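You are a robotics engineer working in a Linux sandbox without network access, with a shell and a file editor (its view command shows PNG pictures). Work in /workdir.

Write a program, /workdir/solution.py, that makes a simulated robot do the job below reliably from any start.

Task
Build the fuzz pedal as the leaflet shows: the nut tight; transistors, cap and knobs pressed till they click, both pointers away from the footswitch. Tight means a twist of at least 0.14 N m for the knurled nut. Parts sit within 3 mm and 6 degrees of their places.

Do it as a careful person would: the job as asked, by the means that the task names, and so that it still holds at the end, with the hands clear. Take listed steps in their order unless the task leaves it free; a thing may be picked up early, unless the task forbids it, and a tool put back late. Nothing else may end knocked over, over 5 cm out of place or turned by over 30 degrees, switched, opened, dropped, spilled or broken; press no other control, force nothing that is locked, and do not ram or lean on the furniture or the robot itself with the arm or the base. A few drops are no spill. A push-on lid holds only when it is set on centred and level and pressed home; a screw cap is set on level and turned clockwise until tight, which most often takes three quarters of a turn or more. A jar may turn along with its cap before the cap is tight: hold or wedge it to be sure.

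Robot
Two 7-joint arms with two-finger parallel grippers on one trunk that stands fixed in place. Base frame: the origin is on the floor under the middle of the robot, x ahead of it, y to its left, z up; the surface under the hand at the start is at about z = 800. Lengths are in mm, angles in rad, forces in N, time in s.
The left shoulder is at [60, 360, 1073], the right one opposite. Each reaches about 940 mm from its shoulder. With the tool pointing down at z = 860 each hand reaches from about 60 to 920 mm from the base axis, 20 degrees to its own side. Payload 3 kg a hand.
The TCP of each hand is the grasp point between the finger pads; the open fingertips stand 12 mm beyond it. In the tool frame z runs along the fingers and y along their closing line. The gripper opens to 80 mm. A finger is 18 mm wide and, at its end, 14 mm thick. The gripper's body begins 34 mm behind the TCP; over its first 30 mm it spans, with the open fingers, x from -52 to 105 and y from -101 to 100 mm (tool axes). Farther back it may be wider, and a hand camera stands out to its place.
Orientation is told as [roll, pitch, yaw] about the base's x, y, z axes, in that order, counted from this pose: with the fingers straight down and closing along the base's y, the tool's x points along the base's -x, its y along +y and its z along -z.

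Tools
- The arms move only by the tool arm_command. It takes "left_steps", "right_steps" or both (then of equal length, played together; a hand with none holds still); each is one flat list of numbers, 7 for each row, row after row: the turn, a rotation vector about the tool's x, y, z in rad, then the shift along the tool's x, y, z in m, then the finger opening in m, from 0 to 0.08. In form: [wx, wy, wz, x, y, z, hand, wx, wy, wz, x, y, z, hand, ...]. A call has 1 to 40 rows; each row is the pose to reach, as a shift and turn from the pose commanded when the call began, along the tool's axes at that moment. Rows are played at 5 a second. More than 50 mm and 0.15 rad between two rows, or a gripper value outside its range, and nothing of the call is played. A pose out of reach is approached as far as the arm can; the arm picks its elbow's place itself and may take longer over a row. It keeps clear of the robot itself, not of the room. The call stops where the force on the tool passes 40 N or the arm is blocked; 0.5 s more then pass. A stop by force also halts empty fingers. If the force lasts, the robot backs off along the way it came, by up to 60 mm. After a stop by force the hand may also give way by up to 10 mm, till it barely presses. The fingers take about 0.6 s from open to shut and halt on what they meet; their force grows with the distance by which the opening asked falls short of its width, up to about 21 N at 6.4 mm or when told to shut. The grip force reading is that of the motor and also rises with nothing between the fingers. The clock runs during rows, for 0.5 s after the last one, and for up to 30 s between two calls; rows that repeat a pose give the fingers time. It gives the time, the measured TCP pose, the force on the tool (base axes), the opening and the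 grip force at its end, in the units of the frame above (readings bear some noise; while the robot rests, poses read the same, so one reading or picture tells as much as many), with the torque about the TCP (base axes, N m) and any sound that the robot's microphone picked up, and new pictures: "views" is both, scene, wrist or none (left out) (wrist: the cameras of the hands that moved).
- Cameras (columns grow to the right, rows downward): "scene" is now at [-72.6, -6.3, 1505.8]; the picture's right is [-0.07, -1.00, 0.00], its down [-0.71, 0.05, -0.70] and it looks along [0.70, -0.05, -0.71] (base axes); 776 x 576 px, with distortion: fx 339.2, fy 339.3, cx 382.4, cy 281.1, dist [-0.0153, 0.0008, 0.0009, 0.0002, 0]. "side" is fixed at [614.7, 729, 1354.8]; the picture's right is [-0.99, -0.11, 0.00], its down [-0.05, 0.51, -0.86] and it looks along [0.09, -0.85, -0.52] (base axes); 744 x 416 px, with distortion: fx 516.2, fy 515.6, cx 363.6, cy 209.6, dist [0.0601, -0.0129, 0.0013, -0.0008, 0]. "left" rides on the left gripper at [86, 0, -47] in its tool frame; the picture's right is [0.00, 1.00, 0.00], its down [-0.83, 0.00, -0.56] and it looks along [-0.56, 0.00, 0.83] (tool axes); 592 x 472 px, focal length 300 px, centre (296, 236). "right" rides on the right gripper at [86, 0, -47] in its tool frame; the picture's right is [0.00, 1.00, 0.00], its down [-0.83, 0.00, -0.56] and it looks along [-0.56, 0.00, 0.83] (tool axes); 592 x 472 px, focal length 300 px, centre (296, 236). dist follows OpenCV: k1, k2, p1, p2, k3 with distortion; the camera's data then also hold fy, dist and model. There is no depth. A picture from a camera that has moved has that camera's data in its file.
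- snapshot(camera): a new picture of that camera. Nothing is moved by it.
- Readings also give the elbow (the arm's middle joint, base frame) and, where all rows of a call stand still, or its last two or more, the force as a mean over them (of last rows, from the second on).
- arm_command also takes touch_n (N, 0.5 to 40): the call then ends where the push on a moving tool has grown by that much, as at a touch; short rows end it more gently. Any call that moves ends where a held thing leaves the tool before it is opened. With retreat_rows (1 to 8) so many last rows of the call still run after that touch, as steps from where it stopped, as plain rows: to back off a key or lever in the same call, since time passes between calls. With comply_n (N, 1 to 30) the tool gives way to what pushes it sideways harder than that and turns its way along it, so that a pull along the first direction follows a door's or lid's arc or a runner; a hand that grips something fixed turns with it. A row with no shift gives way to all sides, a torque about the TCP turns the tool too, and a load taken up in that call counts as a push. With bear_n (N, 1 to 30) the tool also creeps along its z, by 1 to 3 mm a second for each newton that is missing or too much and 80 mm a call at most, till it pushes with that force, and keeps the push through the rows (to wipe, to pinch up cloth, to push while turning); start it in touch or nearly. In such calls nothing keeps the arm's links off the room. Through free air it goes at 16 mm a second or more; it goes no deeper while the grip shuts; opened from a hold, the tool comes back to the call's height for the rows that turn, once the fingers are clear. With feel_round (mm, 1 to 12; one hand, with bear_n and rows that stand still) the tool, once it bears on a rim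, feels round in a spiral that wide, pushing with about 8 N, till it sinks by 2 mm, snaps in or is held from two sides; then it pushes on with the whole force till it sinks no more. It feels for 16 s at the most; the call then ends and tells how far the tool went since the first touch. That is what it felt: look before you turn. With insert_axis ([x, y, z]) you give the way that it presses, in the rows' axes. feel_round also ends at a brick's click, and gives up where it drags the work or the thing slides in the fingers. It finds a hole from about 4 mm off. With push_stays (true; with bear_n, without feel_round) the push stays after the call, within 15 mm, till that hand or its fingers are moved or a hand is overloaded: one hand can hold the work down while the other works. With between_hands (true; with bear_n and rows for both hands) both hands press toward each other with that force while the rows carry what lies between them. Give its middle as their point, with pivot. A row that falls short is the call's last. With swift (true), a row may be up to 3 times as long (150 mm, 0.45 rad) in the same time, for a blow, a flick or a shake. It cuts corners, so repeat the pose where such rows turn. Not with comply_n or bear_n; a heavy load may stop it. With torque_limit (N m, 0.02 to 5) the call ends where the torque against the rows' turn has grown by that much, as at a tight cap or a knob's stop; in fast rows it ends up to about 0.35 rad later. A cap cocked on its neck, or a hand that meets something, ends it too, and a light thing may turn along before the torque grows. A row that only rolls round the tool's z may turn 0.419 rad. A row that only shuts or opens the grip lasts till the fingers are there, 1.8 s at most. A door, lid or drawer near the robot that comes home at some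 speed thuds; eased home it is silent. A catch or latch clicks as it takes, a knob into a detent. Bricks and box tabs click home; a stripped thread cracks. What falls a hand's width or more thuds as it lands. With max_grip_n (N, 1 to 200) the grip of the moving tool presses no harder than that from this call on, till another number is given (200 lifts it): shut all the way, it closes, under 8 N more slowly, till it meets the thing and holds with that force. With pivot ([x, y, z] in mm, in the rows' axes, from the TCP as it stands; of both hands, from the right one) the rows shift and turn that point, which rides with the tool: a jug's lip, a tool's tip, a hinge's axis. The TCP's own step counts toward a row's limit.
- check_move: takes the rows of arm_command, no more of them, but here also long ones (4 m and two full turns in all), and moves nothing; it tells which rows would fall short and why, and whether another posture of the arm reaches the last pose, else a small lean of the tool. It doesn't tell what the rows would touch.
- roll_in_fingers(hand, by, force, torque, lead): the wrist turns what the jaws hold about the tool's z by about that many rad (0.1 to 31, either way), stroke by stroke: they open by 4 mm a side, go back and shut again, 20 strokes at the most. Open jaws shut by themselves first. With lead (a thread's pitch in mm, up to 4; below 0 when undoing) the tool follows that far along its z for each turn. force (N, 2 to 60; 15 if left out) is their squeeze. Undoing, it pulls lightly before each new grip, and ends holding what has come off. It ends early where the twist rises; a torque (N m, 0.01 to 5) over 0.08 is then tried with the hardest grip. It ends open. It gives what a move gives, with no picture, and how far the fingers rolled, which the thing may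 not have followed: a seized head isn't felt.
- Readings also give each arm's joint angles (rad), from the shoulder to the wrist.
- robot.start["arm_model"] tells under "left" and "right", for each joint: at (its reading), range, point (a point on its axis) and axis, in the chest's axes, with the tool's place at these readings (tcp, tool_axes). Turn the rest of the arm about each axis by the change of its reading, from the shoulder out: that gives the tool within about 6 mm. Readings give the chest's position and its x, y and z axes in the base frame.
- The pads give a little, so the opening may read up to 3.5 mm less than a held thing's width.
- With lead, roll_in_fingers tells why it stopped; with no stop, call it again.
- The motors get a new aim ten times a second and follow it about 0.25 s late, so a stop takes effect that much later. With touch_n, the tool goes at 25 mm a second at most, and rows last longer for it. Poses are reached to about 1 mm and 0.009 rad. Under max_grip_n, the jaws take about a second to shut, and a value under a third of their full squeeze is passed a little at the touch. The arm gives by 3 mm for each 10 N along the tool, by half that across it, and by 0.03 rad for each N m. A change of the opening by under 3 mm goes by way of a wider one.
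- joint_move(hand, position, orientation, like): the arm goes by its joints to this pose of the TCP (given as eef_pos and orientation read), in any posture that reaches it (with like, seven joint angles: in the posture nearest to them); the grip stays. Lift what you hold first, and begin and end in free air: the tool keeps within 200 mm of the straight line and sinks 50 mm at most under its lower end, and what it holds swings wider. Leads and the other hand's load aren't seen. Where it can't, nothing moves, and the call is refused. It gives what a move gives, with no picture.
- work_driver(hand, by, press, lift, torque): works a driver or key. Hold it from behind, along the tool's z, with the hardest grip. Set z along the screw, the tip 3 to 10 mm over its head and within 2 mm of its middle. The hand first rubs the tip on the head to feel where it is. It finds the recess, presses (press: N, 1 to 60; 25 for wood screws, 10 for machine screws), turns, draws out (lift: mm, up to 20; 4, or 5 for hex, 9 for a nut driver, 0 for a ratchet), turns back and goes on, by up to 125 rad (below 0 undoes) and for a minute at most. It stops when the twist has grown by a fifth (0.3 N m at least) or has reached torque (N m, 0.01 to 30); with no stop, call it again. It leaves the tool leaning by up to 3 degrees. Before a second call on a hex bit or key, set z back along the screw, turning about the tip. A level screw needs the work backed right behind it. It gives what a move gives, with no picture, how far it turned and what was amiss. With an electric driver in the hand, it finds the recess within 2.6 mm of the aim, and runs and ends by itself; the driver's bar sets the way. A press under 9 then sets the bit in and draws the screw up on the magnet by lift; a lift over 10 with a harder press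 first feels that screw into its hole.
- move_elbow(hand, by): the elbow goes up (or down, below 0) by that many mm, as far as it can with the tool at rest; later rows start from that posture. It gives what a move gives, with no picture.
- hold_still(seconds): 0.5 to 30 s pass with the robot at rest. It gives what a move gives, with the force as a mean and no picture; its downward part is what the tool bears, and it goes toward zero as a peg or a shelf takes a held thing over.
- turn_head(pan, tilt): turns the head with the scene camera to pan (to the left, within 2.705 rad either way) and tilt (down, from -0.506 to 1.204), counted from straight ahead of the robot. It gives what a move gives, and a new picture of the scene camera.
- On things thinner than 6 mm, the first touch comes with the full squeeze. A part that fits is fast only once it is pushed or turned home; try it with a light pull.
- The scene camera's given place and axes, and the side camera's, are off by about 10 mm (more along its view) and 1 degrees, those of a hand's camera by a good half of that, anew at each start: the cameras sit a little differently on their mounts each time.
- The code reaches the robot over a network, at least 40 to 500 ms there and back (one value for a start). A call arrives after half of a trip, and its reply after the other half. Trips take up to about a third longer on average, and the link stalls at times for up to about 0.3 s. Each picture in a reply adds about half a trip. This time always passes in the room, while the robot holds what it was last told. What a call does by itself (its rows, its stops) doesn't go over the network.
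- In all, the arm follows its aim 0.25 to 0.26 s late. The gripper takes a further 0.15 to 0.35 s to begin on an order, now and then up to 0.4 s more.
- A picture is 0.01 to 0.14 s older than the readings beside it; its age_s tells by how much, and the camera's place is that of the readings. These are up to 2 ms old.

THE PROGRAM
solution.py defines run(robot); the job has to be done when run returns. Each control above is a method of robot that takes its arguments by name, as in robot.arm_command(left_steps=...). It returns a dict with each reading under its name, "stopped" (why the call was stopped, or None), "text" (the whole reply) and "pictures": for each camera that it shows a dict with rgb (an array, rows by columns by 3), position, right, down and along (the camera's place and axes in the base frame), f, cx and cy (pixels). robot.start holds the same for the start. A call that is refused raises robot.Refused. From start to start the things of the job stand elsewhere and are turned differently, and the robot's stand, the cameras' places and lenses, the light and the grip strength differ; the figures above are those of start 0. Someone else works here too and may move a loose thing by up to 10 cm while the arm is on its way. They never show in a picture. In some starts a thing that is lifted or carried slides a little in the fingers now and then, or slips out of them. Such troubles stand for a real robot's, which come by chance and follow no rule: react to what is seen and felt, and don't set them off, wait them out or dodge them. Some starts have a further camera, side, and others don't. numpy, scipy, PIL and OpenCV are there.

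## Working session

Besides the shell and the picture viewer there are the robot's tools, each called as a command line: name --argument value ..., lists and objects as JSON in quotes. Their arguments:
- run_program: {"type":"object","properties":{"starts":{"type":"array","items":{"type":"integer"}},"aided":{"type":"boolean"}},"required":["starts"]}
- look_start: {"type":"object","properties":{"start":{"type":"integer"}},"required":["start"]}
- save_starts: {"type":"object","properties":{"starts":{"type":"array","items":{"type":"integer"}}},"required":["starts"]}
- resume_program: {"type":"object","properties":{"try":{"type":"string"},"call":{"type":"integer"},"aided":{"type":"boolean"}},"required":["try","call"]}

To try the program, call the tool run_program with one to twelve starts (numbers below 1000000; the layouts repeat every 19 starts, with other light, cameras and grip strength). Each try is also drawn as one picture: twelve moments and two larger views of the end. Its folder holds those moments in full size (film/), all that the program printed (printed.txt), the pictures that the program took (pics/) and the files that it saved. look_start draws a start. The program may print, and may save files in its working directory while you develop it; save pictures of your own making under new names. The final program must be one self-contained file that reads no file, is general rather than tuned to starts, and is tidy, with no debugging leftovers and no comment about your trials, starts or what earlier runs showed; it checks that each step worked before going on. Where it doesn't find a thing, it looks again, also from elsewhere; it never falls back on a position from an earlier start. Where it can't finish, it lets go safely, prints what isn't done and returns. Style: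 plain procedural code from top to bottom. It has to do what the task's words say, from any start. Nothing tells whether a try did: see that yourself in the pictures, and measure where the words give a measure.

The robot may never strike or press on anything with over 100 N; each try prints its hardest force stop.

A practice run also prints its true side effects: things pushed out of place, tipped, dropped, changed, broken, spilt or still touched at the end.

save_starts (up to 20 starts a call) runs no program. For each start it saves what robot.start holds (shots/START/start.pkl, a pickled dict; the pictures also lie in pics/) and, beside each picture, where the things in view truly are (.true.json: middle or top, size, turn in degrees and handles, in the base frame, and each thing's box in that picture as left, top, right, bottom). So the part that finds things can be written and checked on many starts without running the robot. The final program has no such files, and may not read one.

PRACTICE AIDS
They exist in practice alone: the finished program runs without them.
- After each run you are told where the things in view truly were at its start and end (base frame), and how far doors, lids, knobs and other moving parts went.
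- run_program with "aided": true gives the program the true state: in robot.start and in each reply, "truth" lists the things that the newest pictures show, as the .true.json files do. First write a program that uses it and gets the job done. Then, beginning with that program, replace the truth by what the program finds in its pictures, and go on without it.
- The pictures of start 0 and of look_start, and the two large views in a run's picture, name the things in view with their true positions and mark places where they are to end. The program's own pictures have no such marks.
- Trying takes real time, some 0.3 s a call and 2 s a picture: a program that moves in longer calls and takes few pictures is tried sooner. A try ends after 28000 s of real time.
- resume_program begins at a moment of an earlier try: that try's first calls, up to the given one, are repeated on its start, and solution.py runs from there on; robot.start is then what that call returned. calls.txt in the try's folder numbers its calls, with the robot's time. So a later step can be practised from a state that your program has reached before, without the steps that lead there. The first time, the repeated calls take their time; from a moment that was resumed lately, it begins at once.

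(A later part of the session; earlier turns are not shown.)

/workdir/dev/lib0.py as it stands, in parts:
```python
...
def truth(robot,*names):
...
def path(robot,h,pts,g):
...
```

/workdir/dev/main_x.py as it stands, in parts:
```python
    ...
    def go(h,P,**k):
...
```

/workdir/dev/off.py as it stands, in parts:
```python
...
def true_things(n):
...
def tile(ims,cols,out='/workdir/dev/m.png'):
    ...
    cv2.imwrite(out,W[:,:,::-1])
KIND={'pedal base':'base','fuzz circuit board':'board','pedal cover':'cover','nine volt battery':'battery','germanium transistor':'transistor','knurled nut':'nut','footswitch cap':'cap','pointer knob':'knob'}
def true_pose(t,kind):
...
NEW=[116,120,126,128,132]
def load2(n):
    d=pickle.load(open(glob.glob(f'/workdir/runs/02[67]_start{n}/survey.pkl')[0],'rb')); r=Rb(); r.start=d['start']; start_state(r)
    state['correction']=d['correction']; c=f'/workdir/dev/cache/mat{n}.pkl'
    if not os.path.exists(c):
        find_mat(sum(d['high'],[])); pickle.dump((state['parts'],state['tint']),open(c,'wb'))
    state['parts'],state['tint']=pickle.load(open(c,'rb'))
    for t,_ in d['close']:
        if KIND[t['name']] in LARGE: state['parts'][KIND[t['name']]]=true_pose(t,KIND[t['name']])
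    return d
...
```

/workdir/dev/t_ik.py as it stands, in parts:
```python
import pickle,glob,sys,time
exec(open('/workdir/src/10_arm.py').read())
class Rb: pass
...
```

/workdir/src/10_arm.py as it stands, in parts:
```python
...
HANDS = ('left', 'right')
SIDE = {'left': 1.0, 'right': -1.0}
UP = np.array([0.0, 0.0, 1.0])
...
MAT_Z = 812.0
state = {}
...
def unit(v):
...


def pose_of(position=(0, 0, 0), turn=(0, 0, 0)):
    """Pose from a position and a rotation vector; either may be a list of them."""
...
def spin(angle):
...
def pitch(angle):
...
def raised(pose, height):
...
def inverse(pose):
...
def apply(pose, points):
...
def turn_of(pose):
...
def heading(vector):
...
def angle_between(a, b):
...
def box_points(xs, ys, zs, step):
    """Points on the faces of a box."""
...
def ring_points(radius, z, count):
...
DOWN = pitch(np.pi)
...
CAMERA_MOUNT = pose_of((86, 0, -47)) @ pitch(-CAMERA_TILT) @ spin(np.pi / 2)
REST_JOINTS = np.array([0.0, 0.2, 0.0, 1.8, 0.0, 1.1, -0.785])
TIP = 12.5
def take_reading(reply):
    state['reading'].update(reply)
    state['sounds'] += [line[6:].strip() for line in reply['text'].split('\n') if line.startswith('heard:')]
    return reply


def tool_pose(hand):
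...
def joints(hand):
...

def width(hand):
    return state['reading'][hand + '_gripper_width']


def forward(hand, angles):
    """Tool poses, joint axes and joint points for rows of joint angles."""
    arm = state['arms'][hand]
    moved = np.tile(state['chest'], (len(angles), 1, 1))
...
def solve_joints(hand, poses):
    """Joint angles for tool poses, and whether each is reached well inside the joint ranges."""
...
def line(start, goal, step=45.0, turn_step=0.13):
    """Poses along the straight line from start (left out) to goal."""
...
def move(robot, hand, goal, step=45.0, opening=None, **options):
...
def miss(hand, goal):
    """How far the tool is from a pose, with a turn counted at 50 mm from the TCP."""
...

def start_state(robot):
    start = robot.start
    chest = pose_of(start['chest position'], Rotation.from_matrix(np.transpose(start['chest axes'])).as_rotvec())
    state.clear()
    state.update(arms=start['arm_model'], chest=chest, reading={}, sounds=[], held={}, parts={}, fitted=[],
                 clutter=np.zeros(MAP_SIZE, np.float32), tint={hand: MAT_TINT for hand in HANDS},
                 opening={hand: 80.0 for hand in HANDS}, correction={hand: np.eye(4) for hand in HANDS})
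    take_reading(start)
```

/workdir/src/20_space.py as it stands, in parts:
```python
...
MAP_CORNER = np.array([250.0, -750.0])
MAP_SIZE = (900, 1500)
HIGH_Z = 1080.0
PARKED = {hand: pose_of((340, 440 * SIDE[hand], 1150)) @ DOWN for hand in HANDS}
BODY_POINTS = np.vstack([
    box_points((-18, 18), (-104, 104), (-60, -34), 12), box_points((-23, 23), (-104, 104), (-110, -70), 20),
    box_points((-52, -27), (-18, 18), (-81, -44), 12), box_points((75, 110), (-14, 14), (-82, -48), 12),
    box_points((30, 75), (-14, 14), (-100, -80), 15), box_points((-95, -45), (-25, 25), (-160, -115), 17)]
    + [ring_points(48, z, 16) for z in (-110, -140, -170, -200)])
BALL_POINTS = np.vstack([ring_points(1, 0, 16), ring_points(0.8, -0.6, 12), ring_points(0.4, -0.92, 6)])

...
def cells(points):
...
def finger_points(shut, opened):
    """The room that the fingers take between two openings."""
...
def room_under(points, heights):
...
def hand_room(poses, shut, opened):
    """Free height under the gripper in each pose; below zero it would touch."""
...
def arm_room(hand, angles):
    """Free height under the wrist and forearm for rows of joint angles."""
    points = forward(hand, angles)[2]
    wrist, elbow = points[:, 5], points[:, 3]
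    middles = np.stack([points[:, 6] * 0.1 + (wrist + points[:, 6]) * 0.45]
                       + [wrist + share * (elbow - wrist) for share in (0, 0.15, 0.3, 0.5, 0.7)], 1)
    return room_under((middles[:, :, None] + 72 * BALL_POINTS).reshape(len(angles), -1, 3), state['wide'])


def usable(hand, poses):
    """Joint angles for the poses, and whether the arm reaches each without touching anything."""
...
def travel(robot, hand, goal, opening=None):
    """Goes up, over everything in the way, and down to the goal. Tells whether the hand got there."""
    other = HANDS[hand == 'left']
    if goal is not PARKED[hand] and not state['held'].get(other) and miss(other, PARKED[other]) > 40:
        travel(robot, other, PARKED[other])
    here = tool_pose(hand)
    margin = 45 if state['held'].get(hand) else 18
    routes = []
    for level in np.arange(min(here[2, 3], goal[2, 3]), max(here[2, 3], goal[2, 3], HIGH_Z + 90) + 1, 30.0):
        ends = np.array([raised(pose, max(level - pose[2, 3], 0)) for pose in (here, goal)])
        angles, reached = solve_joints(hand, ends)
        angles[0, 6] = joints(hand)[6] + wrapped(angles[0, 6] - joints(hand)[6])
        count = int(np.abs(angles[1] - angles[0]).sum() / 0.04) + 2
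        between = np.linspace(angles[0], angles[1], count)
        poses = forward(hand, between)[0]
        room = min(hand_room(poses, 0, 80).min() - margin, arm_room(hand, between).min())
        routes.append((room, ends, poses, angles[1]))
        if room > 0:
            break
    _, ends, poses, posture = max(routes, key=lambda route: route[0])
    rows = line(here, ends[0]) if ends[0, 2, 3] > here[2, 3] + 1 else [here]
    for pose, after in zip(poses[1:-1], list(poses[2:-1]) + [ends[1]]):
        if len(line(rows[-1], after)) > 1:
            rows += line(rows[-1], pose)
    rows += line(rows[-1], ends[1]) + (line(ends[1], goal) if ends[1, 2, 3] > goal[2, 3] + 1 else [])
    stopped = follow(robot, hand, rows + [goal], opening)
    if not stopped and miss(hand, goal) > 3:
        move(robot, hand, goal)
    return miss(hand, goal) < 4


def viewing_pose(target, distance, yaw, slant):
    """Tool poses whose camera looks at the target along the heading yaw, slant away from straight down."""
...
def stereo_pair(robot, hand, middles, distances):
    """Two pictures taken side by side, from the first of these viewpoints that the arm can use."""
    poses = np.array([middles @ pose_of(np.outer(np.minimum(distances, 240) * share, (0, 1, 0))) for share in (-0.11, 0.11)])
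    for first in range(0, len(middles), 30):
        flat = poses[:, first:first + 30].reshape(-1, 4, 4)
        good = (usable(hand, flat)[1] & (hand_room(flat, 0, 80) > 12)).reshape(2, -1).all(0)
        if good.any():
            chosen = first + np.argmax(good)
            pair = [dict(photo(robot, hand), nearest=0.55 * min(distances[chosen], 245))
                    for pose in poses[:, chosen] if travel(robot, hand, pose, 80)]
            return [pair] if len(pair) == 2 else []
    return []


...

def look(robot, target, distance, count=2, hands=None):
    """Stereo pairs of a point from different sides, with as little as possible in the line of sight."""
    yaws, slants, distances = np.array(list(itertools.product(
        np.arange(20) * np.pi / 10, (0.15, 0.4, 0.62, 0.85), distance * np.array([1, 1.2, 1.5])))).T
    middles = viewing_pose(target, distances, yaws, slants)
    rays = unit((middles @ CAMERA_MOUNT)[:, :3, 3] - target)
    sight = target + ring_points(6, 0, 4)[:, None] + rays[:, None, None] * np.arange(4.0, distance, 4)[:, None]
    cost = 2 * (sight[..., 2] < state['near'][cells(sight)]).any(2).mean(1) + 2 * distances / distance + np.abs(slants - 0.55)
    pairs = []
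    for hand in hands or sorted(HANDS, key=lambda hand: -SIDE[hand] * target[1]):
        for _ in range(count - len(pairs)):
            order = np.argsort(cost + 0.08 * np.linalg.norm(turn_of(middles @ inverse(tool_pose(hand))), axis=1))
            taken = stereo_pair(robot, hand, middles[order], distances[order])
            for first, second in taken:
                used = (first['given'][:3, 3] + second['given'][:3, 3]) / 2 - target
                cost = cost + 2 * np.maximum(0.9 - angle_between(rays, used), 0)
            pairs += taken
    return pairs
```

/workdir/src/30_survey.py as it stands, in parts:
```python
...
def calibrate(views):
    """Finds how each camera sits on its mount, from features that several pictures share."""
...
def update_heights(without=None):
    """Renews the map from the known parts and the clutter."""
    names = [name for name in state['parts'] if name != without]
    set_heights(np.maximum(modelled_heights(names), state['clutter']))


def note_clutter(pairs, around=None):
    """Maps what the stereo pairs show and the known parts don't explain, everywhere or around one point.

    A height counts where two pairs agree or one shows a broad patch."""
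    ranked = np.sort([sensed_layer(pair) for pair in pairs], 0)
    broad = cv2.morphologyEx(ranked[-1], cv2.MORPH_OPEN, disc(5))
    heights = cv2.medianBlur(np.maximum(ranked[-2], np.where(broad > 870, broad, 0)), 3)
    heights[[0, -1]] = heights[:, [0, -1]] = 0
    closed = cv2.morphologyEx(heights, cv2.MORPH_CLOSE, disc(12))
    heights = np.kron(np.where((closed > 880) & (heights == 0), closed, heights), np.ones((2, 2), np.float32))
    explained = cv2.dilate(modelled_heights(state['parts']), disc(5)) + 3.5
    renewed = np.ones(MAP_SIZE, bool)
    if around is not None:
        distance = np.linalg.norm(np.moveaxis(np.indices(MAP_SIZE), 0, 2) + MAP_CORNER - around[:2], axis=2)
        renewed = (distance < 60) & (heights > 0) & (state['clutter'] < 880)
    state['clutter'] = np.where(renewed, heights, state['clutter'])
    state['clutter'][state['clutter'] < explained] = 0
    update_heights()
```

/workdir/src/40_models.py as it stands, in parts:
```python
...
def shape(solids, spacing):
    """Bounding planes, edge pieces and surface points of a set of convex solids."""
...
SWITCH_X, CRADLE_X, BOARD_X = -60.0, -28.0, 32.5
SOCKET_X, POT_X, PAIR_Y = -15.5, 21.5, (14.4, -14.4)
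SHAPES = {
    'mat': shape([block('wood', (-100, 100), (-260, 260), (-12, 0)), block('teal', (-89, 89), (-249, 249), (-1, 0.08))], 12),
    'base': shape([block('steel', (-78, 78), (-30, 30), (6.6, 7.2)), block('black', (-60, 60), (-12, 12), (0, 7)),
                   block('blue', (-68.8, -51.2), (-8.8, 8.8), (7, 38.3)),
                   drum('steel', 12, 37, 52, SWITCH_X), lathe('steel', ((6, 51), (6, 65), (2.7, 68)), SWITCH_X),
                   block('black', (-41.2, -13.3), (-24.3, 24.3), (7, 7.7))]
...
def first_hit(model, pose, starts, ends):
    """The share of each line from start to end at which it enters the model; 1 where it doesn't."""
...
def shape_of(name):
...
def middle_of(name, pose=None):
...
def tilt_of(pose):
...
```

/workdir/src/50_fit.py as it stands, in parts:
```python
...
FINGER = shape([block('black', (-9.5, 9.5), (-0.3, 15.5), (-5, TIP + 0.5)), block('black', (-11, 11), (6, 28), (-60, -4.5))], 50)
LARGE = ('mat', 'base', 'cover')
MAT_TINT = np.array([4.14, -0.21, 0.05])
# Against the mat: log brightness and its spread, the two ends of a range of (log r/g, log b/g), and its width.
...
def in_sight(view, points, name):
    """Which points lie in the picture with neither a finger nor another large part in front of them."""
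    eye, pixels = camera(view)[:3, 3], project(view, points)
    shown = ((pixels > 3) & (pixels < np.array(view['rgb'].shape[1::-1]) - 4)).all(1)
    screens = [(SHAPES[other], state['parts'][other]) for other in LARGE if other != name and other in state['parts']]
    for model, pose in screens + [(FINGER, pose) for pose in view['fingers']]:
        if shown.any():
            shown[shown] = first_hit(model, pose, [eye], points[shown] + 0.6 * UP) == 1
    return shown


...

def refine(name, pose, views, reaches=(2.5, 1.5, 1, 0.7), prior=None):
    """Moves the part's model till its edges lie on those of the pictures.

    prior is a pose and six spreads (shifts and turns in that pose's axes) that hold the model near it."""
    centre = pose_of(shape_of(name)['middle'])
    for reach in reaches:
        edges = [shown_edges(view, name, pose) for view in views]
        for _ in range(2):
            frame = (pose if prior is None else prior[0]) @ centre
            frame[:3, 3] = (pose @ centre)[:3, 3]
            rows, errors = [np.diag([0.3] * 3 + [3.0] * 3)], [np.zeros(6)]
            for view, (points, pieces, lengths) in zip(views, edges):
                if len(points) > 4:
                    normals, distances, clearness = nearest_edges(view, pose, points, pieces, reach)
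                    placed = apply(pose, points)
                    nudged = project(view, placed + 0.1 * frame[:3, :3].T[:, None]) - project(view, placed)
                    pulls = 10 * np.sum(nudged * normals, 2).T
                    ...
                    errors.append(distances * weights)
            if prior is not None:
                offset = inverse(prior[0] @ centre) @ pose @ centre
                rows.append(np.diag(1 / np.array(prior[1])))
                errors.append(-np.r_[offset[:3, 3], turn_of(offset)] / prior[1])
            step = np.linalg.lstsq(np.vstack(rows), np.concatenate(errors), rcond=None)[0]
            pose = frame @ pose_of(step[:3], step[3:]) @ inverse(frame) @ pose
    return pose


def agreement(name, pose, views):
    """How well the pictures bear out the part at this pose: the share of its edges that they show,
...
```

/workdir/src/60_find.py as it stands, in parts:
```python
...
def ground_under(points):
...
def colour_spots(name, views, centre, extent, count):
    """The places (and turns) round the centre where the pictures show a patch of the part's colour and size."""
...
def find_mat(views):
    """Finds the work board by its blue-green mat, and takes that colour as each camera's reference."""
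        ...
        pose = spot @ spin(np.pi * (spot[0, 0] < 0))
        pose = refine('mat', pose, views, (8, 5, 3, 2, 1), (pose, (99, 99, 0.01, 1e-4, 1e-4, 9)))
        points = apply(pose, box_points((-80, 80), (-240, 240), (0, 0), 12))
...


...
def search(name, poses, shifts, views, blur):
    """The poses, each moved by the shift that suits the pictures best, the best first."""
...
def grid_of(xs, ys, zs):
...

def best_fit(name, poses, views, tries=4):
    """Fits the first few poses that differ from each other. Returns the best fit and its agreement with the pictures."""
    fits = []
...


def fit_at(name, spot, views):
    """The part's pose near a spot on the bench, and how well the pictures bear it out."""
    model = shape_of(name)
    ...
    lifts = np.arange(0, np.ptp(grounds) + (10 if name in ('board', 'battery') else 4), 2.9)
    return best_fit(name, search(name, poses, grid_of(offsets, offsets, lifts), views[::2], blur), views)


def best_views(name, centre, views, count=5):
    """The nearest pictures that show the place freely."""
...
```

```bash
cd /workdir; cp -r src dev/src_ctx5; python3 - <<'E'
import re
def sub(f,a,b):
    s=open(f).read(); assert s.count(a)==1,(f,a,s.count(a)); open(f,'w').write(s.replace(a,b))
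f='src/10_arm.py'
sub(f,"""if line.startswith('heard:')]
""","""if line.startswith('heard:')]
    for hand, (name, load) in state['held'].items():
        state['parts'][name] = tool_pose(hand) @ load
""")
sub(f,'''def width(hand):
    return state['reading'][hand + '_gripper_width']
''','''def width(hand):
    return state['reading'][hand + '_gripper_width']


def other_hand(hand):
    return HANDS[hand == 'left']
''')
sub(f,'''def start_state(robot):''','''def settle(robot, hand, goal, step=4.0, force=4.0):
    """Goes to a pose carefully and corrects the arm's play. Returns why it stopped early, or None."""
    for _ in range(4):
        stopped = move(robot, hand, goal, step, touch_n=force)
        if stopped or miss(hand, goal) < 0.6:
            break
    return stopped


def start_state(robot):''')
sub(f,"held={}, parts={}, fitted=[],","held={}, parts={}, fitted=[], doubts=[],")
f='src/20_space.py'
sub(f,"box_points((-95, -45), (-25, 25), (-160, -115), 17)","box_points((-25, 25), (45, 95), (-160, -115), 17)")
sub(f,'''    points = forward(hand, angles)[2]
    wrist, elbow = points[:, 5], points[:, 3]
    middles = np.stack([points[:, 6] * 0.1 + (wrist + points[:, 6]) * 0.45]
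                       + [wrist + share * (elbow - wrist) for share in (0, 0.15, 0.3, 0.5, 0.7)], 1)
    return room_under((middles[:, :, None] + 72 * BALL_POINTS).reshape(len(angles), -1, 3), state['wide'])
''','''    _, axes, points = forward(hand, angles)
    wrist, elbow = points[:, 5], points[:, 3]
    middles = np.stack([points[:, 6], (wrist + points[:, 6]) / 2]
                       + [wrist + share * (elbow - wrist) + bulge * axes[:, 5] for share, bulge in FOREARM], 1)
    return room_under((middles[:, :, None] + 60 * BALL_POINTS).reshape(len(angles), -1, 3), state['wide'])


def load_room(hand, poses):
    """Free height under what the hand holds."""
    if hand not in state['held']:
        return np.full(len(poses), np.inf)
    name, load = state['held'][hand]
    return room_under(apply(poses @ load, shape_of(name)['edges'][::4, 0]), state['wide'])
''')
sub(f,"BALL_POINTS = ","FOREARM = ((0, 0), (0, 70), (0.15, 65), (0.3, 50), (0.45, 25), (0.6, 0), (0.8, 0))\nBALL_POINTS = ")
sub(f,'''    other = HANDS[hand == 'left']
    if goal is not PARKED[hand] and not state['held'].get(other) and miss(other, PARKED[other]) > 40:
        travel(robot, other, PARKED[other])
    here = tool_pose(hand)
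    margin = 45 if state['held'].get(hand) else 18
    routes = []
    for level in np.arange(min(here[2, 3], goal[2, 3]), max(here[2, 3], goal[2, 3], HIGH_Z + 90) + 1, 30.0):
''','''    other = other_hand(hand)
    if goal is not PARKED[hand] and other not in state['held'] and miss(other, PARKED[other]) > 40:
        travel(robot, other, PARKED[other])
    here = tool_pose(hand)
    lowest = max(min(here[2, 3], goal[2, 3]), CARRYING_Z * (miss(hand, goal) > 70))
    routes = []
    for level in np.arange(lowest, max(lowest, here[2, 3], goal[2, 3], HIGH_Z + 90) + 1, 20.0):
''')
sub(f,"room = min(hand_room(poses, 0, 80).min() - margin, arm_room(hand, between).min())","room = np.min([hand_room(poses, 0, 80) - 15, load_room(hand, poses) - 15, arm_room(hand, between)])")
sub(f,"HIGH_Z = 1080.0\n","HIGH_Z = 1080.0\nCARRYING_Z = 885.0\n")
sub(f,'''    if not stopped and miss(hand, goal) > 3:
        move(robot, hand, goal)
    return miss(hand, goal) < 4
''','''    if not stopped and miss(hand, goal) > 3:
        move(robot, hand, goal)
    if stopped or miss(hand, goal) > 3: log('  travel', hand, stopped, round(miss(hand, goal), 1), goal[:3, 3].round(), joints(hand).round(2), posture.round(2))  #DBG
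    return miss(hand, goal) < 4
''')
s=open(f).read(); i=s.index('def look(')
s=s[:i]+'''def look(robot, target, distance, name=None):
    """Two stereo pairs of a point from different sides, with as little as possible in the line of sight."""
    yaws, slants, distances, sway = np.array(list(itertools.product(
        np.arange(20) * np.pi / 10, (0.15, 0.4, 0.62, 0.85), distance * np.array([1, 1.2, 1.5, 2]), range(len(SWAYS))))).T
    middles = viewing_pose(target, distances, yaws, slants) @ CAMERA_MOUNT @ SWAYS[sway.astype(int)] @ inverse(CAMERA_MOUNT)
    rays = unit((middles @ CAMERA_MOUNT)[:, :3, 3] - target)
    sight = target + ring_points(6, 0, 4)[:, None] + rays[:, None, None] * np.arange(4.0, distance, 4)[:, None]
    update_heights(without=name)
    hidden = (sight[..., 2] < state['near'][cells(sight)]).any(2).mean(1)
    update_heights()
    cost = 2 * hidden + 2 * distances / distance + np.abs(slants - 0.55) + 0.25 * (sway > 0)
    pairs = []
    for hand in sorted(HANDS, key=lambda hand: -SIDE[hand] * target[1]):
        for _ in range(2 - len(pairs)):
            order = np.argsort(cost + 0.08 * np.linalg.norm(turn_of(middles @ inverse(tool_pose(hand))), axis=1))
            taken = stereo_pair(robot, hand, middles[order], distances[order])
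            for first, second in taken:
                used = (first['given'][:3, 3] + second['given'][:3, 3]) / 2 - target
                cost = cost + 2 * np.maximum(0.9 - angle_between(rays, used), 0)
            pairs += taken
    return pairs
'''
s=s.replace("FOREARM = ","SWAYS = pose_of(turn=[(0, 0, 0), (0.3, 0, 0), (-0.3, 0, 0), (0, 0, 0.7), (0, 0, -0.7)])\nFOREARM = ")
s=s.replace("for first in range(0, len(middles), 30):\n        flat = poses[:, first:first + 30]","for first in range(0, len(middles), 60):\n        flat = poses[:, first:first + 60]")
open(f,'w').write(s)
f='src/30_survey.py'
sub(f,'''    """Renews the map from the known parts and the clutter."""
    names = [name for name in state['parts'] if name != without]
''','''    """Renews the map from the clutter and the known parts that no hand holds."""
    names = set(state['parts']) - {without} - {name for name, _ in state['held'].values()}
''')
sub(f,'''    renewed = np.ones(MAP_SIZE, bool)
    if around is not None:
        distance = np.linalg.norm(np.moveaxis(np.indices(MAP_SIZE), 0, 2) + MAP_CORNER - around[:2], axis=2)
        renewed = (distance < 60) & (heights > 0) & (state['clutter'] < 880)
''','''    renewed = (heights > 0) & (state['clutter'] < 880)
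    if around is not None:
        renewed &= np.linalg.norm(np.moveaxis(np.indices(MAP_SIZE), 0, 2) + MAP_CORNER - around[:2], axis=2) < 60
''')
f='src/50_fit.py'
sub(f,"LARGE = ('mat', 'base', 'cover')\n","")
sub(f,"with neither a finger nor another large part in front","with neither a finger nor another part in front")
sub(f,'''    screens = [(SHAPES[other], state['parts'][other]) for other in LARGE if other != name and other in state['parts']]
    for model, pose in screens + [(FINGER, pose) for pose in view['fingers']]:
        if shown.any():
            shown[shown] = first_hit(model, pose, [eye], points[shown] + 0.6 * UP) == 1
    return shown
''','''    screens = [(shape_of(other), pose) for other, pose in state['parts'].items() if other != name]
    rays = unit(points - eye)
    for model, pose in screens + [(FINGER, pose) for pose in view['fingers']]:
        middle = pose[:3, :3] @ model['middle'] + pose[:3, 3] - eye
        behind = shown & (middle @ middle - (rays @ middle) ** 2 < model['size'] @ model['size'] / 4)
        if behind.any():
            shown[behind] = first_hit(model, pose, [eye], points[behind] + 0.6 * UP) == 1
    return shown
''')
sub(f,'''def refine(name, pose, views, reaches=(2.5, 1.5, 1, 0.7), prior=None):
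    """Moves the part's model till its edges lie on those of the pictures.

    prior is a pose and six spreads (shifts and turns in that pose's axes) that hold the model near it."""
    centre = pose_of(shape_of(name)['middle'])
''','''def refine(name, start, views, reaches=(2.5, 1.5, 1, 0.7), spreads=(99,) * 6, axes=np.eye(4)):
    """Moves the part's model till its edges lie on those of the pictures.

    The six spreads (shifts and turns along the given axes) hold it near its starting pose."""
    pose, frame = start, axes.copy()
''')
sub(f,'''            frame = (pose if prior is None else prior[0]) @ centre
            frame[:3, 3] = (pose @ centre)[:3, 3]
            rows, errors = [np.diag([0.3] * 3 + [3.0] * 3)], [np.zeros(6)]
''','''            frame[:3, 3] = middle_of(name, pose)
            back = np.r_[(middle_of(name, start) - frame[:3, 3]) @ frame[:3, :3], turn_of(start @ inverse(pose)) @ frame[:3, :3]]
            rows, errors = [np.diag([0.3] * 3 + [3.0] * 3), np.diag(np.divide(1, spreads))], [np.zeros(6), back / spreads]
''')
sub(f,'''            if prior is not None:
                offset = inverse(prior[0] @ centre) @ pose @ centre
                rows.append(np.diag(1 / np.array(prior[1])))
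                errors.append(-np.r_[offset[:3, 3], turn_of(offset)] / prior[1])
''','')
sub(f,"MAT_TINT = ","SLIDING = (99, 99, 0.01, 1e-4, 1e-4, 9)\nMAT_TINT = ")
f='src/60_find.py'
sub(f,"(pose, (99, 99, 0.01, 1e-4, 1e-4, 9)))","SLIDING)")
s=open(f).read(); i=s.index('def best_fit('); j=s.index('def fit_at(')
s=s[:i]+'''def levelled(name, pose, views):
    """The fit of a part that stands level: on the ground, if it is near it."""
    level = pose_of(middle_of(name, pose)) @ spin(heading(pose[:3, 0])) @ pose_of(-shape_of(name)['middle'])
    gap = level[2, 3] - ground_under(level[None, :3, 3])[0]
    if abs(gap) < 2:
        return refine(name, raised(level, -gap), views, spreads=SLIDING)
    return refine(name, level, views, spreads=(99, 99, 99, 1e-4, 1e-4, 9))


def best_fit(name, poses, views):
    """Fits the first few poses that differ from each other, and the first of each tilt.

    Returns the best fit and its agreement with the pictures."""
    axes = slice(2, 3) if shape_of(name)['size'].max() < 30 else slice(0, 3)
    fits, tilts = [], []
    while len(poses):
        fits.append(refine(name, poses[0], views, (4, 2.5, 1.5, 1, 0.7)))
        tilts.append(tilt_of(poses[0]))
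        poses = poses[np.abs(poses - poses[0])[:, :3, axes].max((1, 2)) > 0.28]
        if len(fits) >= 3:
            poses = poses[np.abs(np.subtract.outer(tilt_of(poses), tilts)).min(1) > 0.5]
    marks = [agreement(name, pose, views) for pose in fits]
    pose, mark = max(zip(fits, marks), key=lambda fit: fit[1][2])
    if tilt_of(pose) < 0.2:
        level = levelled(name, pose, views)
        level_mark = agreement(name, level, views)
        if level_mark[0] > mark[0] - 0.1:
            return level, level_mark
    return pose, mark


'''+s[j:]
open(f,'w').write(s)
E
sed -i 's/^for _f in sorted(glob.glob(.\/workdir\/src\/\[0-8\]\*.py.)): /log=print\n&/' dev/off.py; sed -i "s/in LARGE:/in ('base','cover'):/" dev/off.py; head -4 dev/off.py; cat dev/t_cl.py
```

```text
import pickle,glob,sys,time,json,os,re
log=print
for _f in sorted(glob.glob('/workdir/src/[0-8]*.py')): exec(compile(open(_f).read(),_f,'exec'))
class Rb: pass
exec(open('/workdir/dev/off.py').read())
R=[]
for n in NEW:
    d=load2(n); out=str(n)
    for t,pairs in d['close']:
        name=name_of(t,pairs); vs=sum(pairs,[])
        if len(sys.argv)>1 and name.split()[-1] not in sys.argv[1:]: continue
        if not vs: R.append((n,name,t,None,0)); continue
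        P,q=fit_at(name,pose_of(t['centre'])@spin(np.radians(t['yaw']+90)),vs); e=middle_of(name,P)-t['centre']
        out+=f" |{name[:3]} {q[0]:.2f},{q[1]:.2f} {np.linalg.norm(e[:2]):.1f},{e[2]:.1f} t{np.degrees(tilt_of(P)):.0f}/{t['tilt']}".replace('  ',' ')
        R.append((n,name,t,P,q[0]))
    print(out,flush=True)
if len(sys.argv)==1: pickle.dump(R,open('/workdir/dev/cache/close.pkl','wb'))
```

```bash
cd /workdir; cat > src/65_track.py <<'E'


# ---------------------------------------------------------------- keeping track of the parts

# In the leaflet's order: what each part sits on, its pose there, how much higher it rests before it is
# pressed or screwed home, and the height above that from which it has to be well centred.
SEATS = {'board': ('base', pose_of((BOARD_X, 0, 13.6)), 0, 10),
         'transistor 1': ('board', pose_of((SOCKET_X, PAIR_Y[0], 3)), 2.3, 4.5),
         'transistor 2': ('board', pose_of((SOCKET_X, PAIR_Y[1], 3)), 2.3, 4.5),
         'battery': ('base', pose_of((CRADLE_X, -0.3, 7.9)) @ spin(np.pi / 2), 0, 8),
         'cover': ('base', pose_of((0, 0, 7.9)), 0, 18),
         'nut': ('base', pose_of((SWITCH_X, 0, 42)), 6, 7),
         'cap': ('base', pose_of((SWITCH_X, 0, 60)), 1, 9),
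         'cream knob': ('board', pose_of((POT_X, PAIR_Y[0], 30.2)), 1, 11),
         'blue knob': ('board', pose_of((POT_X, PAIR_Y[1], 30.2)), 1, 11)}
ANY_TURN = ('transistor 1', 'transistor 2', 'nut', 'cap')
SEARCH_ORDER = ('base', 'cover', 'board', 'blue knob', 'cream knob', 'nut', 'cap', 'battery', 'transistor 1', 'transistor 2')
STATIONS = ((-30, -130, 0), (130, -130, 0), (130, 170, 0), (-30, 170, 0))
PLAY = (1, 1, 0.1, 0.003, 0.003, 0.03)


def seat_of(name):
    """Where the part rests when it is set on, before any pressing or screwing."""
    host, pose, loose, _ = SEATS[name]
    return state['parts'][host] @ raised(pose, loose)


def find(name, views):
    """Searches the bench in these pictures for a part. Places where a close look has failed count less."""
    state['parts'].pop(name, None)
    best = 0.45
    found = None
    for spot, _ in colour_spots(name, views, apply(state['parts']['mat'], [(50, 0, 0)])[0], (220, 420), 8):
        pose, marks = fit_at(name, spot, best_views(name, spot[:3, 3], views))
        doubts = sum(shape is shape_of(name) and np.linalg.norm(place - middle_of(name, pose)) < 12 for shape, place in state['doubts'])
        score = min(marks[0], 0.3 + marks[1]) - 0.12 * doubts
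        log('   spot', name, middle_of(name, pose).round(), int(np.degrees(tilt_of(pose))), marks.round(2))  #DBG
        if score > best:
            best, found = score, pose
        if best > 0.68:
            break
    if found is not None:
        state['parts'][name] = found


def survey(robot, earlier=()):
    """Looks over the whole bench and finds all parts that aren't fitted yet.

    Earlier pairs of the same scene serve to calibrate the cameras and to complete the map."""
    pairs = list(earlier)
    for station in apply(state['parts']['mat'], STATIONS):
        pairs += look(robot, station, 235)
    views = sum(pairs, [])
    if earlier:
        calibrate(views)
        state['clutter'][:] = 0
        for view in views:
            view.pop('layer', None)
    wanted = [name for name in SEARCH_ORDER if name not in state['fitted']]
    for name in wanted:
        state['parts'].pop(name, None)
    for name in wanted:
        find(name, views)
    note_clutter(pairs)
    dump('survey', pairs=pairs)  #DBG


def locate(robot, name):
    """Looks closely at a loose part, after a new survey if it is missing. Tells whether it is where it was thought to be."""
    if name not in state['parts']:
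        survey(robot)
    if name not in state['parts']:
        return False
    known, centre = state['parts'][name], middle_of(name)
    pairs = look(robot, centre, 115 + 0.35 * shape_of(name)['size'].max(), name)
    views = sum(pairs, [])
    if len(pairs) < 2:
        return False
    pose, marks = fit_at(name, pose_of(centre) @ spin(heading(known[:3, 0])), views, known)
    log(' locate', name, middle_of(name, pose).round(1), 'tilt', int(np.degrees(tilt_of(pose))), 'yaw', round(np.degrees(heading(pose[:3, 0])), 1), marks.round(2), 'off', (middle_of(name, pose) - centre).round(1), truth(name))  #DBG
    dump('locate', name=name, pairs=pairs, pose=pose)  #DBG
    if marks[0] < 0.42 or marks[1] < 0.25:
        state['doubts'].append((shape_of(name), centre))
        del state['parts'][name]
        return False
    state['parts'][name] = pose
    note_clutter(pairs, centre)
    return True


def track_assembly(views):
    """The pose of the pedal's most visible part in these pictures, as a shift from its known pose, and how well they show it."""
    anchor = 'cover' if 'cover' in state['fitted'] else 'base'
    pose = refine(anchor, state['parts'][anchor], views, (6, 4, 2.5, 1.5, 1, 0.7), SLIDING)
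    return pose @ inverse(state['parts'][anchor]), agreement(anchor, pose, views)[0]


def inspect_assembly(robot, name=None):
    """Renews the poses of all fitted parts from a close look, and tells whether the named part sits in its place."""
    target = middle_of('base') if name is None else (middle_of('base') + middle_of(name)) / 2
    views = sum(look(robot, target, 150, name), [])
    shift, share = track_assembly(views)
    for other in state['fitted']:
        state['parts'][other] = shift @ state['parts'][other]
    for other in state['fitted']:
        state['parts'][other] = refine(other, state['parts'][other], views, spreads=PLAY)
    update_heights()
    log(' assembly', round(share, 2), state['parts']['base'][:3, 3].round(1), round(np.degrees(heading(state['parts']['base'][:3, 0])), 1), truth('base'))  #DBG
    if name is None:
        return share > 0.4
    pose = state['parts'][name] = refine(name, state['parts'][name], views, (4, 2.5, 1.5, 1, 0.7))
    update_heights()
    marks = agreement(name, pose, views)
    offset = inverse(seat_of(name)) @ pose
    turn = tilt_of(offset) / 2 if name in ANY_TURN else np.linalg.norm(turn_of(offset))
    log(' inspect', name, offset[:3, 3].round(1), np.degrees(turn_of(offset)).round(1), marks.round(2), truth(name))  #DBG
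    dump('inspect', name=name, views=views, pose=pose)  #DBG
    return marks[0] > 0.4 and np.linalg.norm(offset[:2, 3]) < 2 and offset[2, 3] < 1.5 and turn < 0.09
E
cat > src/70_grasp.py <<'E'


# ---------------------------------------------------------------- planning grasps

def patch(xs, zs):
    return grid_of(np.linspace(*xs, 2 + int(np.ptp(xs))), [0], np.linspace(*zs, 2 + int(2 * np.ptp(zs))))


def grip(uses, span, sides, xs, zs, avoid=None, frame=np.eye(4)):
    """A way to hold a part: the pads close along the frame's y, from one of so many sides, on the patch xs by zs,
    and keep off the patch to avoid. Lists the tool's poses in the frame, at all leans, and how poor the hold is in each."""
    leans, across, along = grid_of(np.arange(-18, 18) * np.pi / 18, (0, -2, 2, -4, 4, -6.5, 6.5), np.arange(1.0, 14)).T
    poses = pose_of((np.mean(xs), 0, np.mean(zs))) @ pitch(leans) @ DOWN @ pose_of(np.c_[-across, 0 * across, -along])

    def covered(points, margin):
        x, _, z = np.moveaxis(apply(inverse(poses), points), -1, 0)
        return ((np.abs(x) < 9 + margin) & (z > -4.5 - margin) & (z < TIP + margin)).mean(1)
    share = covered(patch(xs, zs), -1)
    keep = (share > 0.33) & (covered(patch(*avoid), 1) == 0 if avoid else True)
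    return {'uses': uses, 'span': span, 'sides': sides, 'frame': frame, 'poses': poses[keep], 'leans': leans[keep],
            'costs': (1.5 * (1 - share) ** 2 + 0.3 * (1 - share) + 0.03 * np.abs(across) + 0.01 * np.abs(along - 5))[keep]}


def end_grip(height, radius):
    frame = pose_of((0, 0, height / 2), (np.pi / 2, 0, 0))
    return grip(['rest'], height, 2, (-radius, radius), (-radius, radius), frame=frame)


BOTH_USES = ['seat', 'rest']
GRIPS = {'board': [grip(BOTH_USES, 48.2, 2, (-6, 6), (-1.5, 2.5))],
         'cover': [grip(BOTH_USES, 58.2, 2, (-7, 7), (17, 32))],
         'battery': [grip(BOTH_USES, 48.3, 2, (-7.5, 7.5), (4, 12), frame=pose_of((0.35, 0, 0)) @ spin(np.pi / 2)),
                     grip(['rest'], 25.6, 2, (-7.5, 7.5), (3, 13))],
         'transistor': [grip(BOTH_USES, 9.2, 24, (0, 0), (8, 16), ((-3.5, 3.5), (5.6, 6.4))),
                        grip(['pass', 'rest'], 4.2, 24, (0, 0), (1, 3.5), ((-30, 30), (5.6, 7))), end_grip(16, 1.5)],
         'nut': [grip(BOTH_USES, 21.5, 24, (0, 0), (1.5, 9)), end_grip(9.6, 7)],
         'cap': [grip(BOTH_USES, 22, 24, (0, 0), (1.5, 9)), end_grip(12.7, 5)],
         'knob': [grip(BOTH_USES, 19.8, 24, (0, 0), (5, 16), ((-6, 6), (0, 3))), end_grip(16.8, 6)]}


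def grips_of(name):
    return next(grips for kind, grips in GRIPS.items() if kind in name)


def lean_of(poses):
    return angle_between(poses[..., :3, 2], -UP)


def backed(poses, distance):
    """The poses drawn back upward, square to the closing line, so that the pads slide past what is between them."""
    closing = poses[..., :3, 1]
    return pose_of(distance * unit(UP - closing * closing[..., 2:])) @ poses


def cramped(poses, span):
    return room_under(apply(poses, finger_points(span, span + 6)), state['wide']) < -3


def pose_costs(hand, poses, span):
    """How ill each pose suits a hand with its fingers round so wide a part; infinite where it touches or can't be reached."""
    live = np.flatnonzero((lean_of(poses) < 1.0) & (np.abs(poses[:, 2, 1]) < 0.4))
    for back in (0, 25):
        live = live[hand_room(backed(poses[live], back), span, span + 6) > 0.8]
    costs = np.full(len(poses), np.inf)
    if len(live):
        angles, good = usable(hand, poses[live])
        strain = 0.6 * np.maximum(1.1 - angles[:, 3], 0) + 0.3 * np.maximum(np.abs(angles[:, 6] - REST_JOINTS[6]) - 2.2, 0)
        costs[live[good]] = (strain + 0.35 * cramped(poses[live], span))[good]
    return costs


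def free_spots(name):
    """The two roomiest places on the mat, not too far away."""
    room = cv2.distanceTransform(np.uint8(np.abs(state['near'] - MAT_Z) < 2), cv2.DIST_L2, 5)
    spots = apply(state['parts']['mat'], grid_of(np.arange(-70, 71, 10), np.arange(-200, 231, 10), [0]))
    worth = np.minimum(room[cells(spots)], shape_of(name)['size'].max() / 2 + 40) - 0.03 * np.linalg.norm(spots - (550, 0, MAT_Z), axis=1)
    first = spots[np.argmax(worth)]
    return np.array([first, spots[np.argmax(worth - 99 * (np.linalg.norm(spots - first, axis=1) < 80))]])


def landing_leans(name, loads):
    """For each pose in the hand: the tool's best lean for setting the part down, and how poorly it lands then.

    A transistor is laid on its side, all else stood upright."""
    leans = np.linspace(-0.44, 0.84, 17)
    tilts = tilt_of(pitch(leans)[:, None] @ DOWN @ loads)
    costs = 1.5 * (tilts - 1.67 * ('transistor' in name)) ** 2 + 0.3 * leans[:, None] ** 2
    return leans[costs.argmin(0)], costs.min(0)


def holding_costs(name, use, loads):
    """How ill each pose in the hand suits the use, wherever the part is to go."""
    corners = apply(loads, shape_of(name)['corners'][::3 if len(shape_of(name)['corners']) > 200 else 1])
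    in_palm = ((corners[..., 2] < -30) & (corners[..., 0] > -55) & (corners[..., 0] < 22)).any(1)
    lean = np.arctan2(loads[:, 0, 2], -loads[:, 2, 2])
    if use == 'seat':
        costs = np.where(np.abs(lean) < 0.7, 2 * lean ** 2, np.inf) + ('knob' in name) * 5 * np.maximum(-lean - 0.1, 0)
    elif use == 'pass':
        costs = np.where(np.abs(np.abs(lean) - 1.9) < 0.5, 2.0, np.inf)
    else:
        costs = 3.5 + landing_leans(name, loads)[1]
    return np.where(in_palm, np.inf, costs)


def placings(hand, name, use, loads, span):
    """For each pose in the hand: tool poses that put the part on its seat or on a free spot, and their costs."""
    if use == 'seat':
        turns = spin(np.arange(24) * np.pi / 12 if name in ANY_TURN else np.zeros(1))
        tools = seat_of(name) @ turns @ inverse(loads)[:, None]
        extra = 0
    else:
        leaning = pitch(landing_leans(name, loads)[0]) @ DOWN
        placed = apply(leaning @ loads, shape_of(name)['corners'])
        lowest = np.minimum(placed[..., 2].min(1), apply(leaning, finger_points(span, span + 6))[..., 2].min(1) - 1)
        leaning = pose_of(-np.c_[placed[..., :2].mean(1), lowest]) @ leaning
        tools = (pose_of(free_spots(name))[:, None] @ spin(np.arange(12) * np.pi / 6)).reshape(-1, 4, 4) @ leaning[:, None]
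        extra = 0.3 * (placed[..., 2].min(1) - lowest)[:, None] + 0.1 * (np.arange(24) >= 12)
    return tools, extra + pose_costs(hand, tools.reshape(-1, 4, 4), span).reshape(tools.shape[:2])


def taking_grasp(hand, name):
    """The best grasp for a hand that takes a transistor over and then seats it, with its camera away from the giver."""
    can = grips_of(name)[0]
    options = [np.argmin(can['costs'] + 99 * (np.abs(can['leans'] + lean) > 0.05)) for lean in np.arange(4) * np.pi / 18]
    grasps = can['poses'][options]
    costs = placings(hand, name, 'seat', inverse(grasps), can['span'])[1].min(1) + [0.05, 0, 0.2, 0.5]
    return grasps[np.argmin(costs)], costs.min()


def plan_grasp(name):
    """The best way to take the part: to seat it, else to pass it to the other hand, else to set it down better."""
    update_heights(without=name)
    pose = state['parts'][name]
    best = {'cost': np.inf}
    for use, way in itertools.product(('seat', 'pass', 'rest'), grips_of(name)):
        if use not in way['uses']:
            continue
        turns = np.arange(way['sides']) * 2 * np.pi / way['sides'] + (way['sides'] > 2) * heading(pose[2, :3])
        grasps = way['frame'] @ spin(turns)[:, None] @ way['poses']
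        bounds = way['costs'] + holding_costs(name, use, inverse(grasps[0])) + 1.2 * lean_of(pose @ grasps) ** 2
        bounds += 5 * (use == 'seat' and tilt_of(pose) > 0.2 and 'transistor' not in name)
        bounds[(lean_of(pose @ grasps) > 1.0) | (np.abs((pose @ grasps)[..., 2, 1]) > 0.4)] = np.inf
        order = np.argsort(bounds, None)
        for first, hand in itertools.product(range(0, len(order), 300), HANDS):
            sides, kinds = np.unravel_index(order[first:first + 300], bounds.shape)
            if bounds[sides[0], kinds[0]] >= best['cost']:
                break
            costs = bounds[sides, kinds] + pose_costs(hand, pose @ grasps[sides, kinds], way['span'])
            good = np.argsort(costs)[:np.sum(costs < best['cost'])]
            if use == 'rest' or name in ANY_TURN:
                good = good[np.sort(np.unique(kinds[good], return_index=True)[1])][:25]
            if len(good):
                chosen = grasps[sides[good], kinds[good]]
                costs = costs[good] + (taking_grasp(other_hand(hand), name)[1] if use == 'pass'
                                       else placings(hand, name, use, inverse(chosen), way['span'])[1].min(1))
                if costs.min() < best['cost']:
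                    grasp = chosen[np.argmin(costs)]
                    opening = way['span'] + (6 if cramped(pose @ grasp, way['span']) else 12)
                    best = {'cost': costs.min(), 'hand': hand, 'use': use, 'grasp': grasp, 'span': way['span'], 'opening': opening}
    update_heights()
    return best if 'hand' in best else None
E
python3 - <<'E'
def sub(f,a,b):
    s=open(f).read(); assert s.count(a)==1,(f,a,s.count(a)); open(f,'w').write(s.replace(a,b))
f='/workdir/src/60_find.py'
sub(f,'''def fit_at(name, spot, views):
    """The part's pose near a spot on the bench, and how well the pictures bear it out."""''','''def fit_at(name, spot, views, *guesses):
    """The part's pose near a spot on the bench or at a guessed pose, and how well the pictures bear it out."""''')
sub(f,"    return best_fit(name, search(name, poses, grid_of(offsets, offsets, lifts), views[::2], blur), views)",
"    return best_fit(name, search(name, poses, grid_of(offsets, offsets, lifts), views[::2], blur), views, guesses)")
sub(f,"def best_fit(name, poses, views):\n    \"\"\"Fits the first few poses","def best_fit(name, poses, views, guesses):\n    \"\"\"Fits the guesses, the first few poses")
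sub(f,"    marks = [agreement(name, pose, views) for pose in fits]\n","    fits += [refine(name, pose, views, (4, 2.5, 1.5, 1, 0.7)) for pose in guesses]\n    marks = [agreement(name, pose, views) for pose in fits]\n")
sub('/workdir/src/10_arm.py',"fitted=[], doubts=[]","fitted=['base'], doubts=[]")
sub('/workdir/src/65_track.py',"if name not in state['fitted']]","if name not in state['fitted'] or name not in state['parts']]")
sub('/workdir/dev/off.py',"log=print\n","log=print\ndef dump(*a,**k): pass\ndef truth(*a): return ''\n")
E
cat > dev/t_plan.py <<'E'
exec(open('/workdir/dev/off.py').read())
log=lambda *a:None
for n in [int(a) for a in sys.argv[1:]]:
    d=load2(n) if n in NEW else load(n); c=f'/workdir/dev/cache/sv{n}.pkl'; t0=time.time()
    if not os.path.exists(c):
        state['parts']={}; find_mat(sum(d['high'],[])); pairs=d['high']+d['low']; views=sum(pairs,[])
        for name in SEARCH_ORDER: find(name,views)
        note_clutter(pairs); pickle.dump((state['parts'],state['tint'],state['clutter']),open(c,'wb'))
    state['parts'],state['tint'],state['clutter']=pickle.load(open(c,'rb')); update_heights()
    T=true_things(n); out=f'{n}(L{n%19}) {time.time()-t0:.0f}s'
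    for name in SEATS:
        if name not in state['parts']: out+=f' | {name} MISSING'; continue
        e=min(np.linalg.norm(middle_of(name)-t['centre']) for t in T if KIND.get(t['name'],'#') in name)
        t0=time.time(); p=plan_grasp(name); dt=time.time()-t0; P=state['parts'][name]
        out+=f" | {name[:3]}{'(err %.0f)'%e if e>3 else ''}"+(f" t{np.degrees(tilt_of(P)):.0f}" if tilt_of(P)>.1 else '')
        out+=(f" {p['use']} {p['hand'][0]} c{p['cost']:.1f} w{p['span']:.0f} l{np.degrees(lean_of(P@p['grasp'])):.0f}" if p else ' NONE')+(f' {dt:.0f}s' if dt>3 else '')
        state['parts'][name]=seat_of(name); state['fitted'].append(name)
    print(out,flush=True)
E
export OMP_NUM_THREADS=1; timeout 550 python3 dev/t_plan.py 95 97 &  timeout 550 python3 dev/t_plan.py 128 132; wait
```

```text
Traceback (most recent call last):
  File "/workdir/dev/t_plan.py", line 7, in <module>
    for name in SEARCH_ORDER: find(name,views)
                              ~~~~^^^^^^^^^^^^
  File "/workdir/src/65_track.py", line 37, in find
    log('   spot', name, middle_of(name, pose).round(), int(np.degrees(tilt_of(pose))), marks.round(2))  #DBG
                                                                                        ^^^^^^^^^^^
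AttributeError: 'tuple' object has no attribute 'round'. Did you mean: 'count'?
Traceback (most recent call last):
  File "/workdir/dev/t_plan.py", line 7, in <module>
    for name in SEARCH_ORDER: find(name,views)
                              ~~~~^^^^^^^^^^^^
  File "/workdir/src/65_track.py", line 37, in find
    log('   spot', name, middle_of(name, pose).round(), int(np.degrees(tilt_of(pose))), marks.round(2))  #DBG
                                                                                        ^^^^^^^^^^^
AttributeError: 'tuple' object has no attribute 'round'. Did you mean: 'count'?
```

```bash
cd /workdir; sed -i 's/marks.round(2)/np.round(marks, 2)/' src/65_track.py; export OMP_NUM_THREADS=1; timeout 550 python3 dev/t_plan.py 95 97 &  timeout 550 python3 dev/t_plan.py 128 132; wait
```

```text
128(L14) 48s | boa NONE | tra(err 3) t93 NONE | tra(err 4) t92 NONE | bat NONE | cov NONE | nut NONE 9s | cap(err 4) t179 rest r c10.8 w22 l19 4s | cre seat l c0.7 w20 l0 | blu t96 rest r c4.8 w20 l26
95(L0) 84s | boa NONE | tra seat r c0.7 w9 l20 | tra NONE | bat t18 NONE | cov NONE | nut NONE 9s | cap NONE 8s | cre NONE 3s | blu NONE 4s
97(L2) 64s | boa seat r c1.0 w48 l0 | tra seat r c0.6 w9 l10 | tra t95 NONE | bat NONE | cov NONE | nut NONE 13s | cap(err 4) t174 NONE 7s | cre seat r c1.1 w20 l10 4s | blu rest l c4.3 w20 l10 12s
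132(L18) 160s | boa rest r c4.8 w48 l10 | tra seat r c0.6 w9 l10 | tra NONE 4s | bat NONE | cov seat l c0.9 w58 l10 | nut seat l c1.6 w22 l20 7s | cap t179 NONE 6s | cre seat l c2.0 w20 l20 4s | blu t36 rest l c3.9 w20 l6
```

```bash
cd /workdir; cat > dev/t_why.py <<'E'
exec(open('/workdir/dev/off.py').read())
def why(hand,T,span):
    f=apply(T,finger_points(span,span+6)); b=apply(T,BODY_POINTS)
    rf=f[:,2]-state['near'][cells(f)]; rb=b[:,2]-state['wide'][cells(b)]
    q,ok=solve_joints(hand,T[None]); base=state['parts']['base']
    return f"{hand[0]} fing {rf.min():.1f} at {apply(inverse(base),[f[rf.argmin()]])[0].round()} body {rb.min():.1f} at {apply(inverse(base),[b[rb.argmin()]])[0].round()} ik {ok[0]} arm {arm_room(hand,q)[0]:.0f}"
def setup(n):
    d=load2(n) if n in NEW else load(n)
    state['parts'],state['tint'],state['clutter']=pickle.load(open(f'/workdir/dev/cache/sv{n}.pkl','rb')); update_heights(); return d
def show_map(H,out='/workdir/dev/m.png',s=3):
    i,j=cells(state['parts']['mat'][:3,3]); im=H[i-150:i+260,j-330:j+330][::-1,::-1]
    im=cv2.applyColorMap(np.uint8(np.clip((im-798)*4,0,255)),cv2.COLORMAP_TURBO); return cv2.resize(im,None,fx=s,fy=s,interpolation=0)[:,:,::-1]
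if __name__=='__main__' and len(sys.argv)>1:
    setup(int(sys.argv[1])); tile([show_map(state['near'],s=2)],1)
    for name in SEATS:
        update_heights(without=name); way=grips_of(name)[0]
        k=np.argmin(way['costs']+9*np.abs(way['leans'])); G=way['frame']@way['poses'][k]
        print(name,state['parts'][name][:3,3].round(1),G[:3,3].round(1)); print('  pick',why('left',state['parts'][name]@G,way['span'])); print('  seat',why('left',seat_of(name)@G,way['span']))
        state['parts'][name]=seat_of(name); state['fitted'].append(name)
E
OMP_NUM_THREADS=1 python3 dev/t_why.py 95
```

```text
board [659.3 -99.7 821.1] [-0.   0.   5.5]
  pick l fing -7.0 at [ 47. -65.   2.] body 24.1 at [38.  4. 49.] ik True arm 26
  seat l fing -0.6 at [36. 25.  7.] body -3.9 at [-54.   5.  67.] ik True arm 39
transistor 1 [ 555.8 -246.   812. ] [-0.  0. 20.]
  pick l fing 2.5 at [ -54. -240.    7.] body -166.9 at [  44. -266.   54.] ik True arm -55
  seat l fing 4.8 at [17. -8. 26.] body 15.9 at [-58.  10.  87.] ik True arm 46
transistor 2 [509.1  32.3 800. ] [-0.  0. 20.]
  pick l fing -10.9 at [-84.  29.  -5.] body -13.0 at [-60.  14.  42.] ik True arm 1
  seat l fing 1.3 at [17.  8. 26.] body 15.9 at [-58.  -0.  87.] ik True arm 46
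battery [ 776.4 -153.1  809. ] [ 0.4 -0.  13. ]
  pick l fing -8.2 at [ 175. -191.  -16.] body 9.1 at [ 167. -268.    9.] ik False arm -331
  seat l fing 0.7 at [-19.  25.   8.] body -6.1 at [-55.   6.  65.] ik True arm -5
cover [614.8 104.9 812. ] [-0.   0.  28.5]
  pick l fing -18.4 at [ -6. 138.  16.] body 24.6 at [ 6. 12. 62.] ik True arm 55
  seat l fing 12.0 at [ -6. -30.  24.] body 23.8 at [52. -6. 80.] ik True arm 43
nut [729.9 123.9 800. ] [-0.   0.  10.2]
  pick l fing -11.1 at [111. 105. -14.] body 4.7 at [ 63. 132.  42.] ik True arm 21
  seat l fing 4.2 at [-51. -12.  46.] body 21.3 at [-54.   0.  92.] ik True arm 58
cap [490.7 107.2 800. ] [-0.   0.  10.2]
  pick l fing -14.2 at [-99. 124. -14.] body -4.4 at [-67. 150.  32.] ik True arm 34
  seat l fing 1.2 at [-57.  12.  59.] body 34.3 at [-54.  -0. 105.] ik True arm 71
cream knob [728.8 248.1 800. ] [-0.   0.  16.5]
  pick l fing -11.1 at [114. 262.  -8.] body 32.4 at [120. 268.  38.] ik True arm 44
  seat l fing -4.8 at [ 54. -13.  49.] body 32.6 at [-56.   0. 109.] ik True arm 62
blue knob [752.9  76.1 800. ] [-0.   0.  16.5]
  pick l fing -9.3 at [146.  64.  -8.] body 11.6 at [158.  97.  38.] ik True arm 21
  seat l fing -12.9 at [60. 13. 49.] body 30.6 at [60. 20. 95.] ik True arm 41
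```

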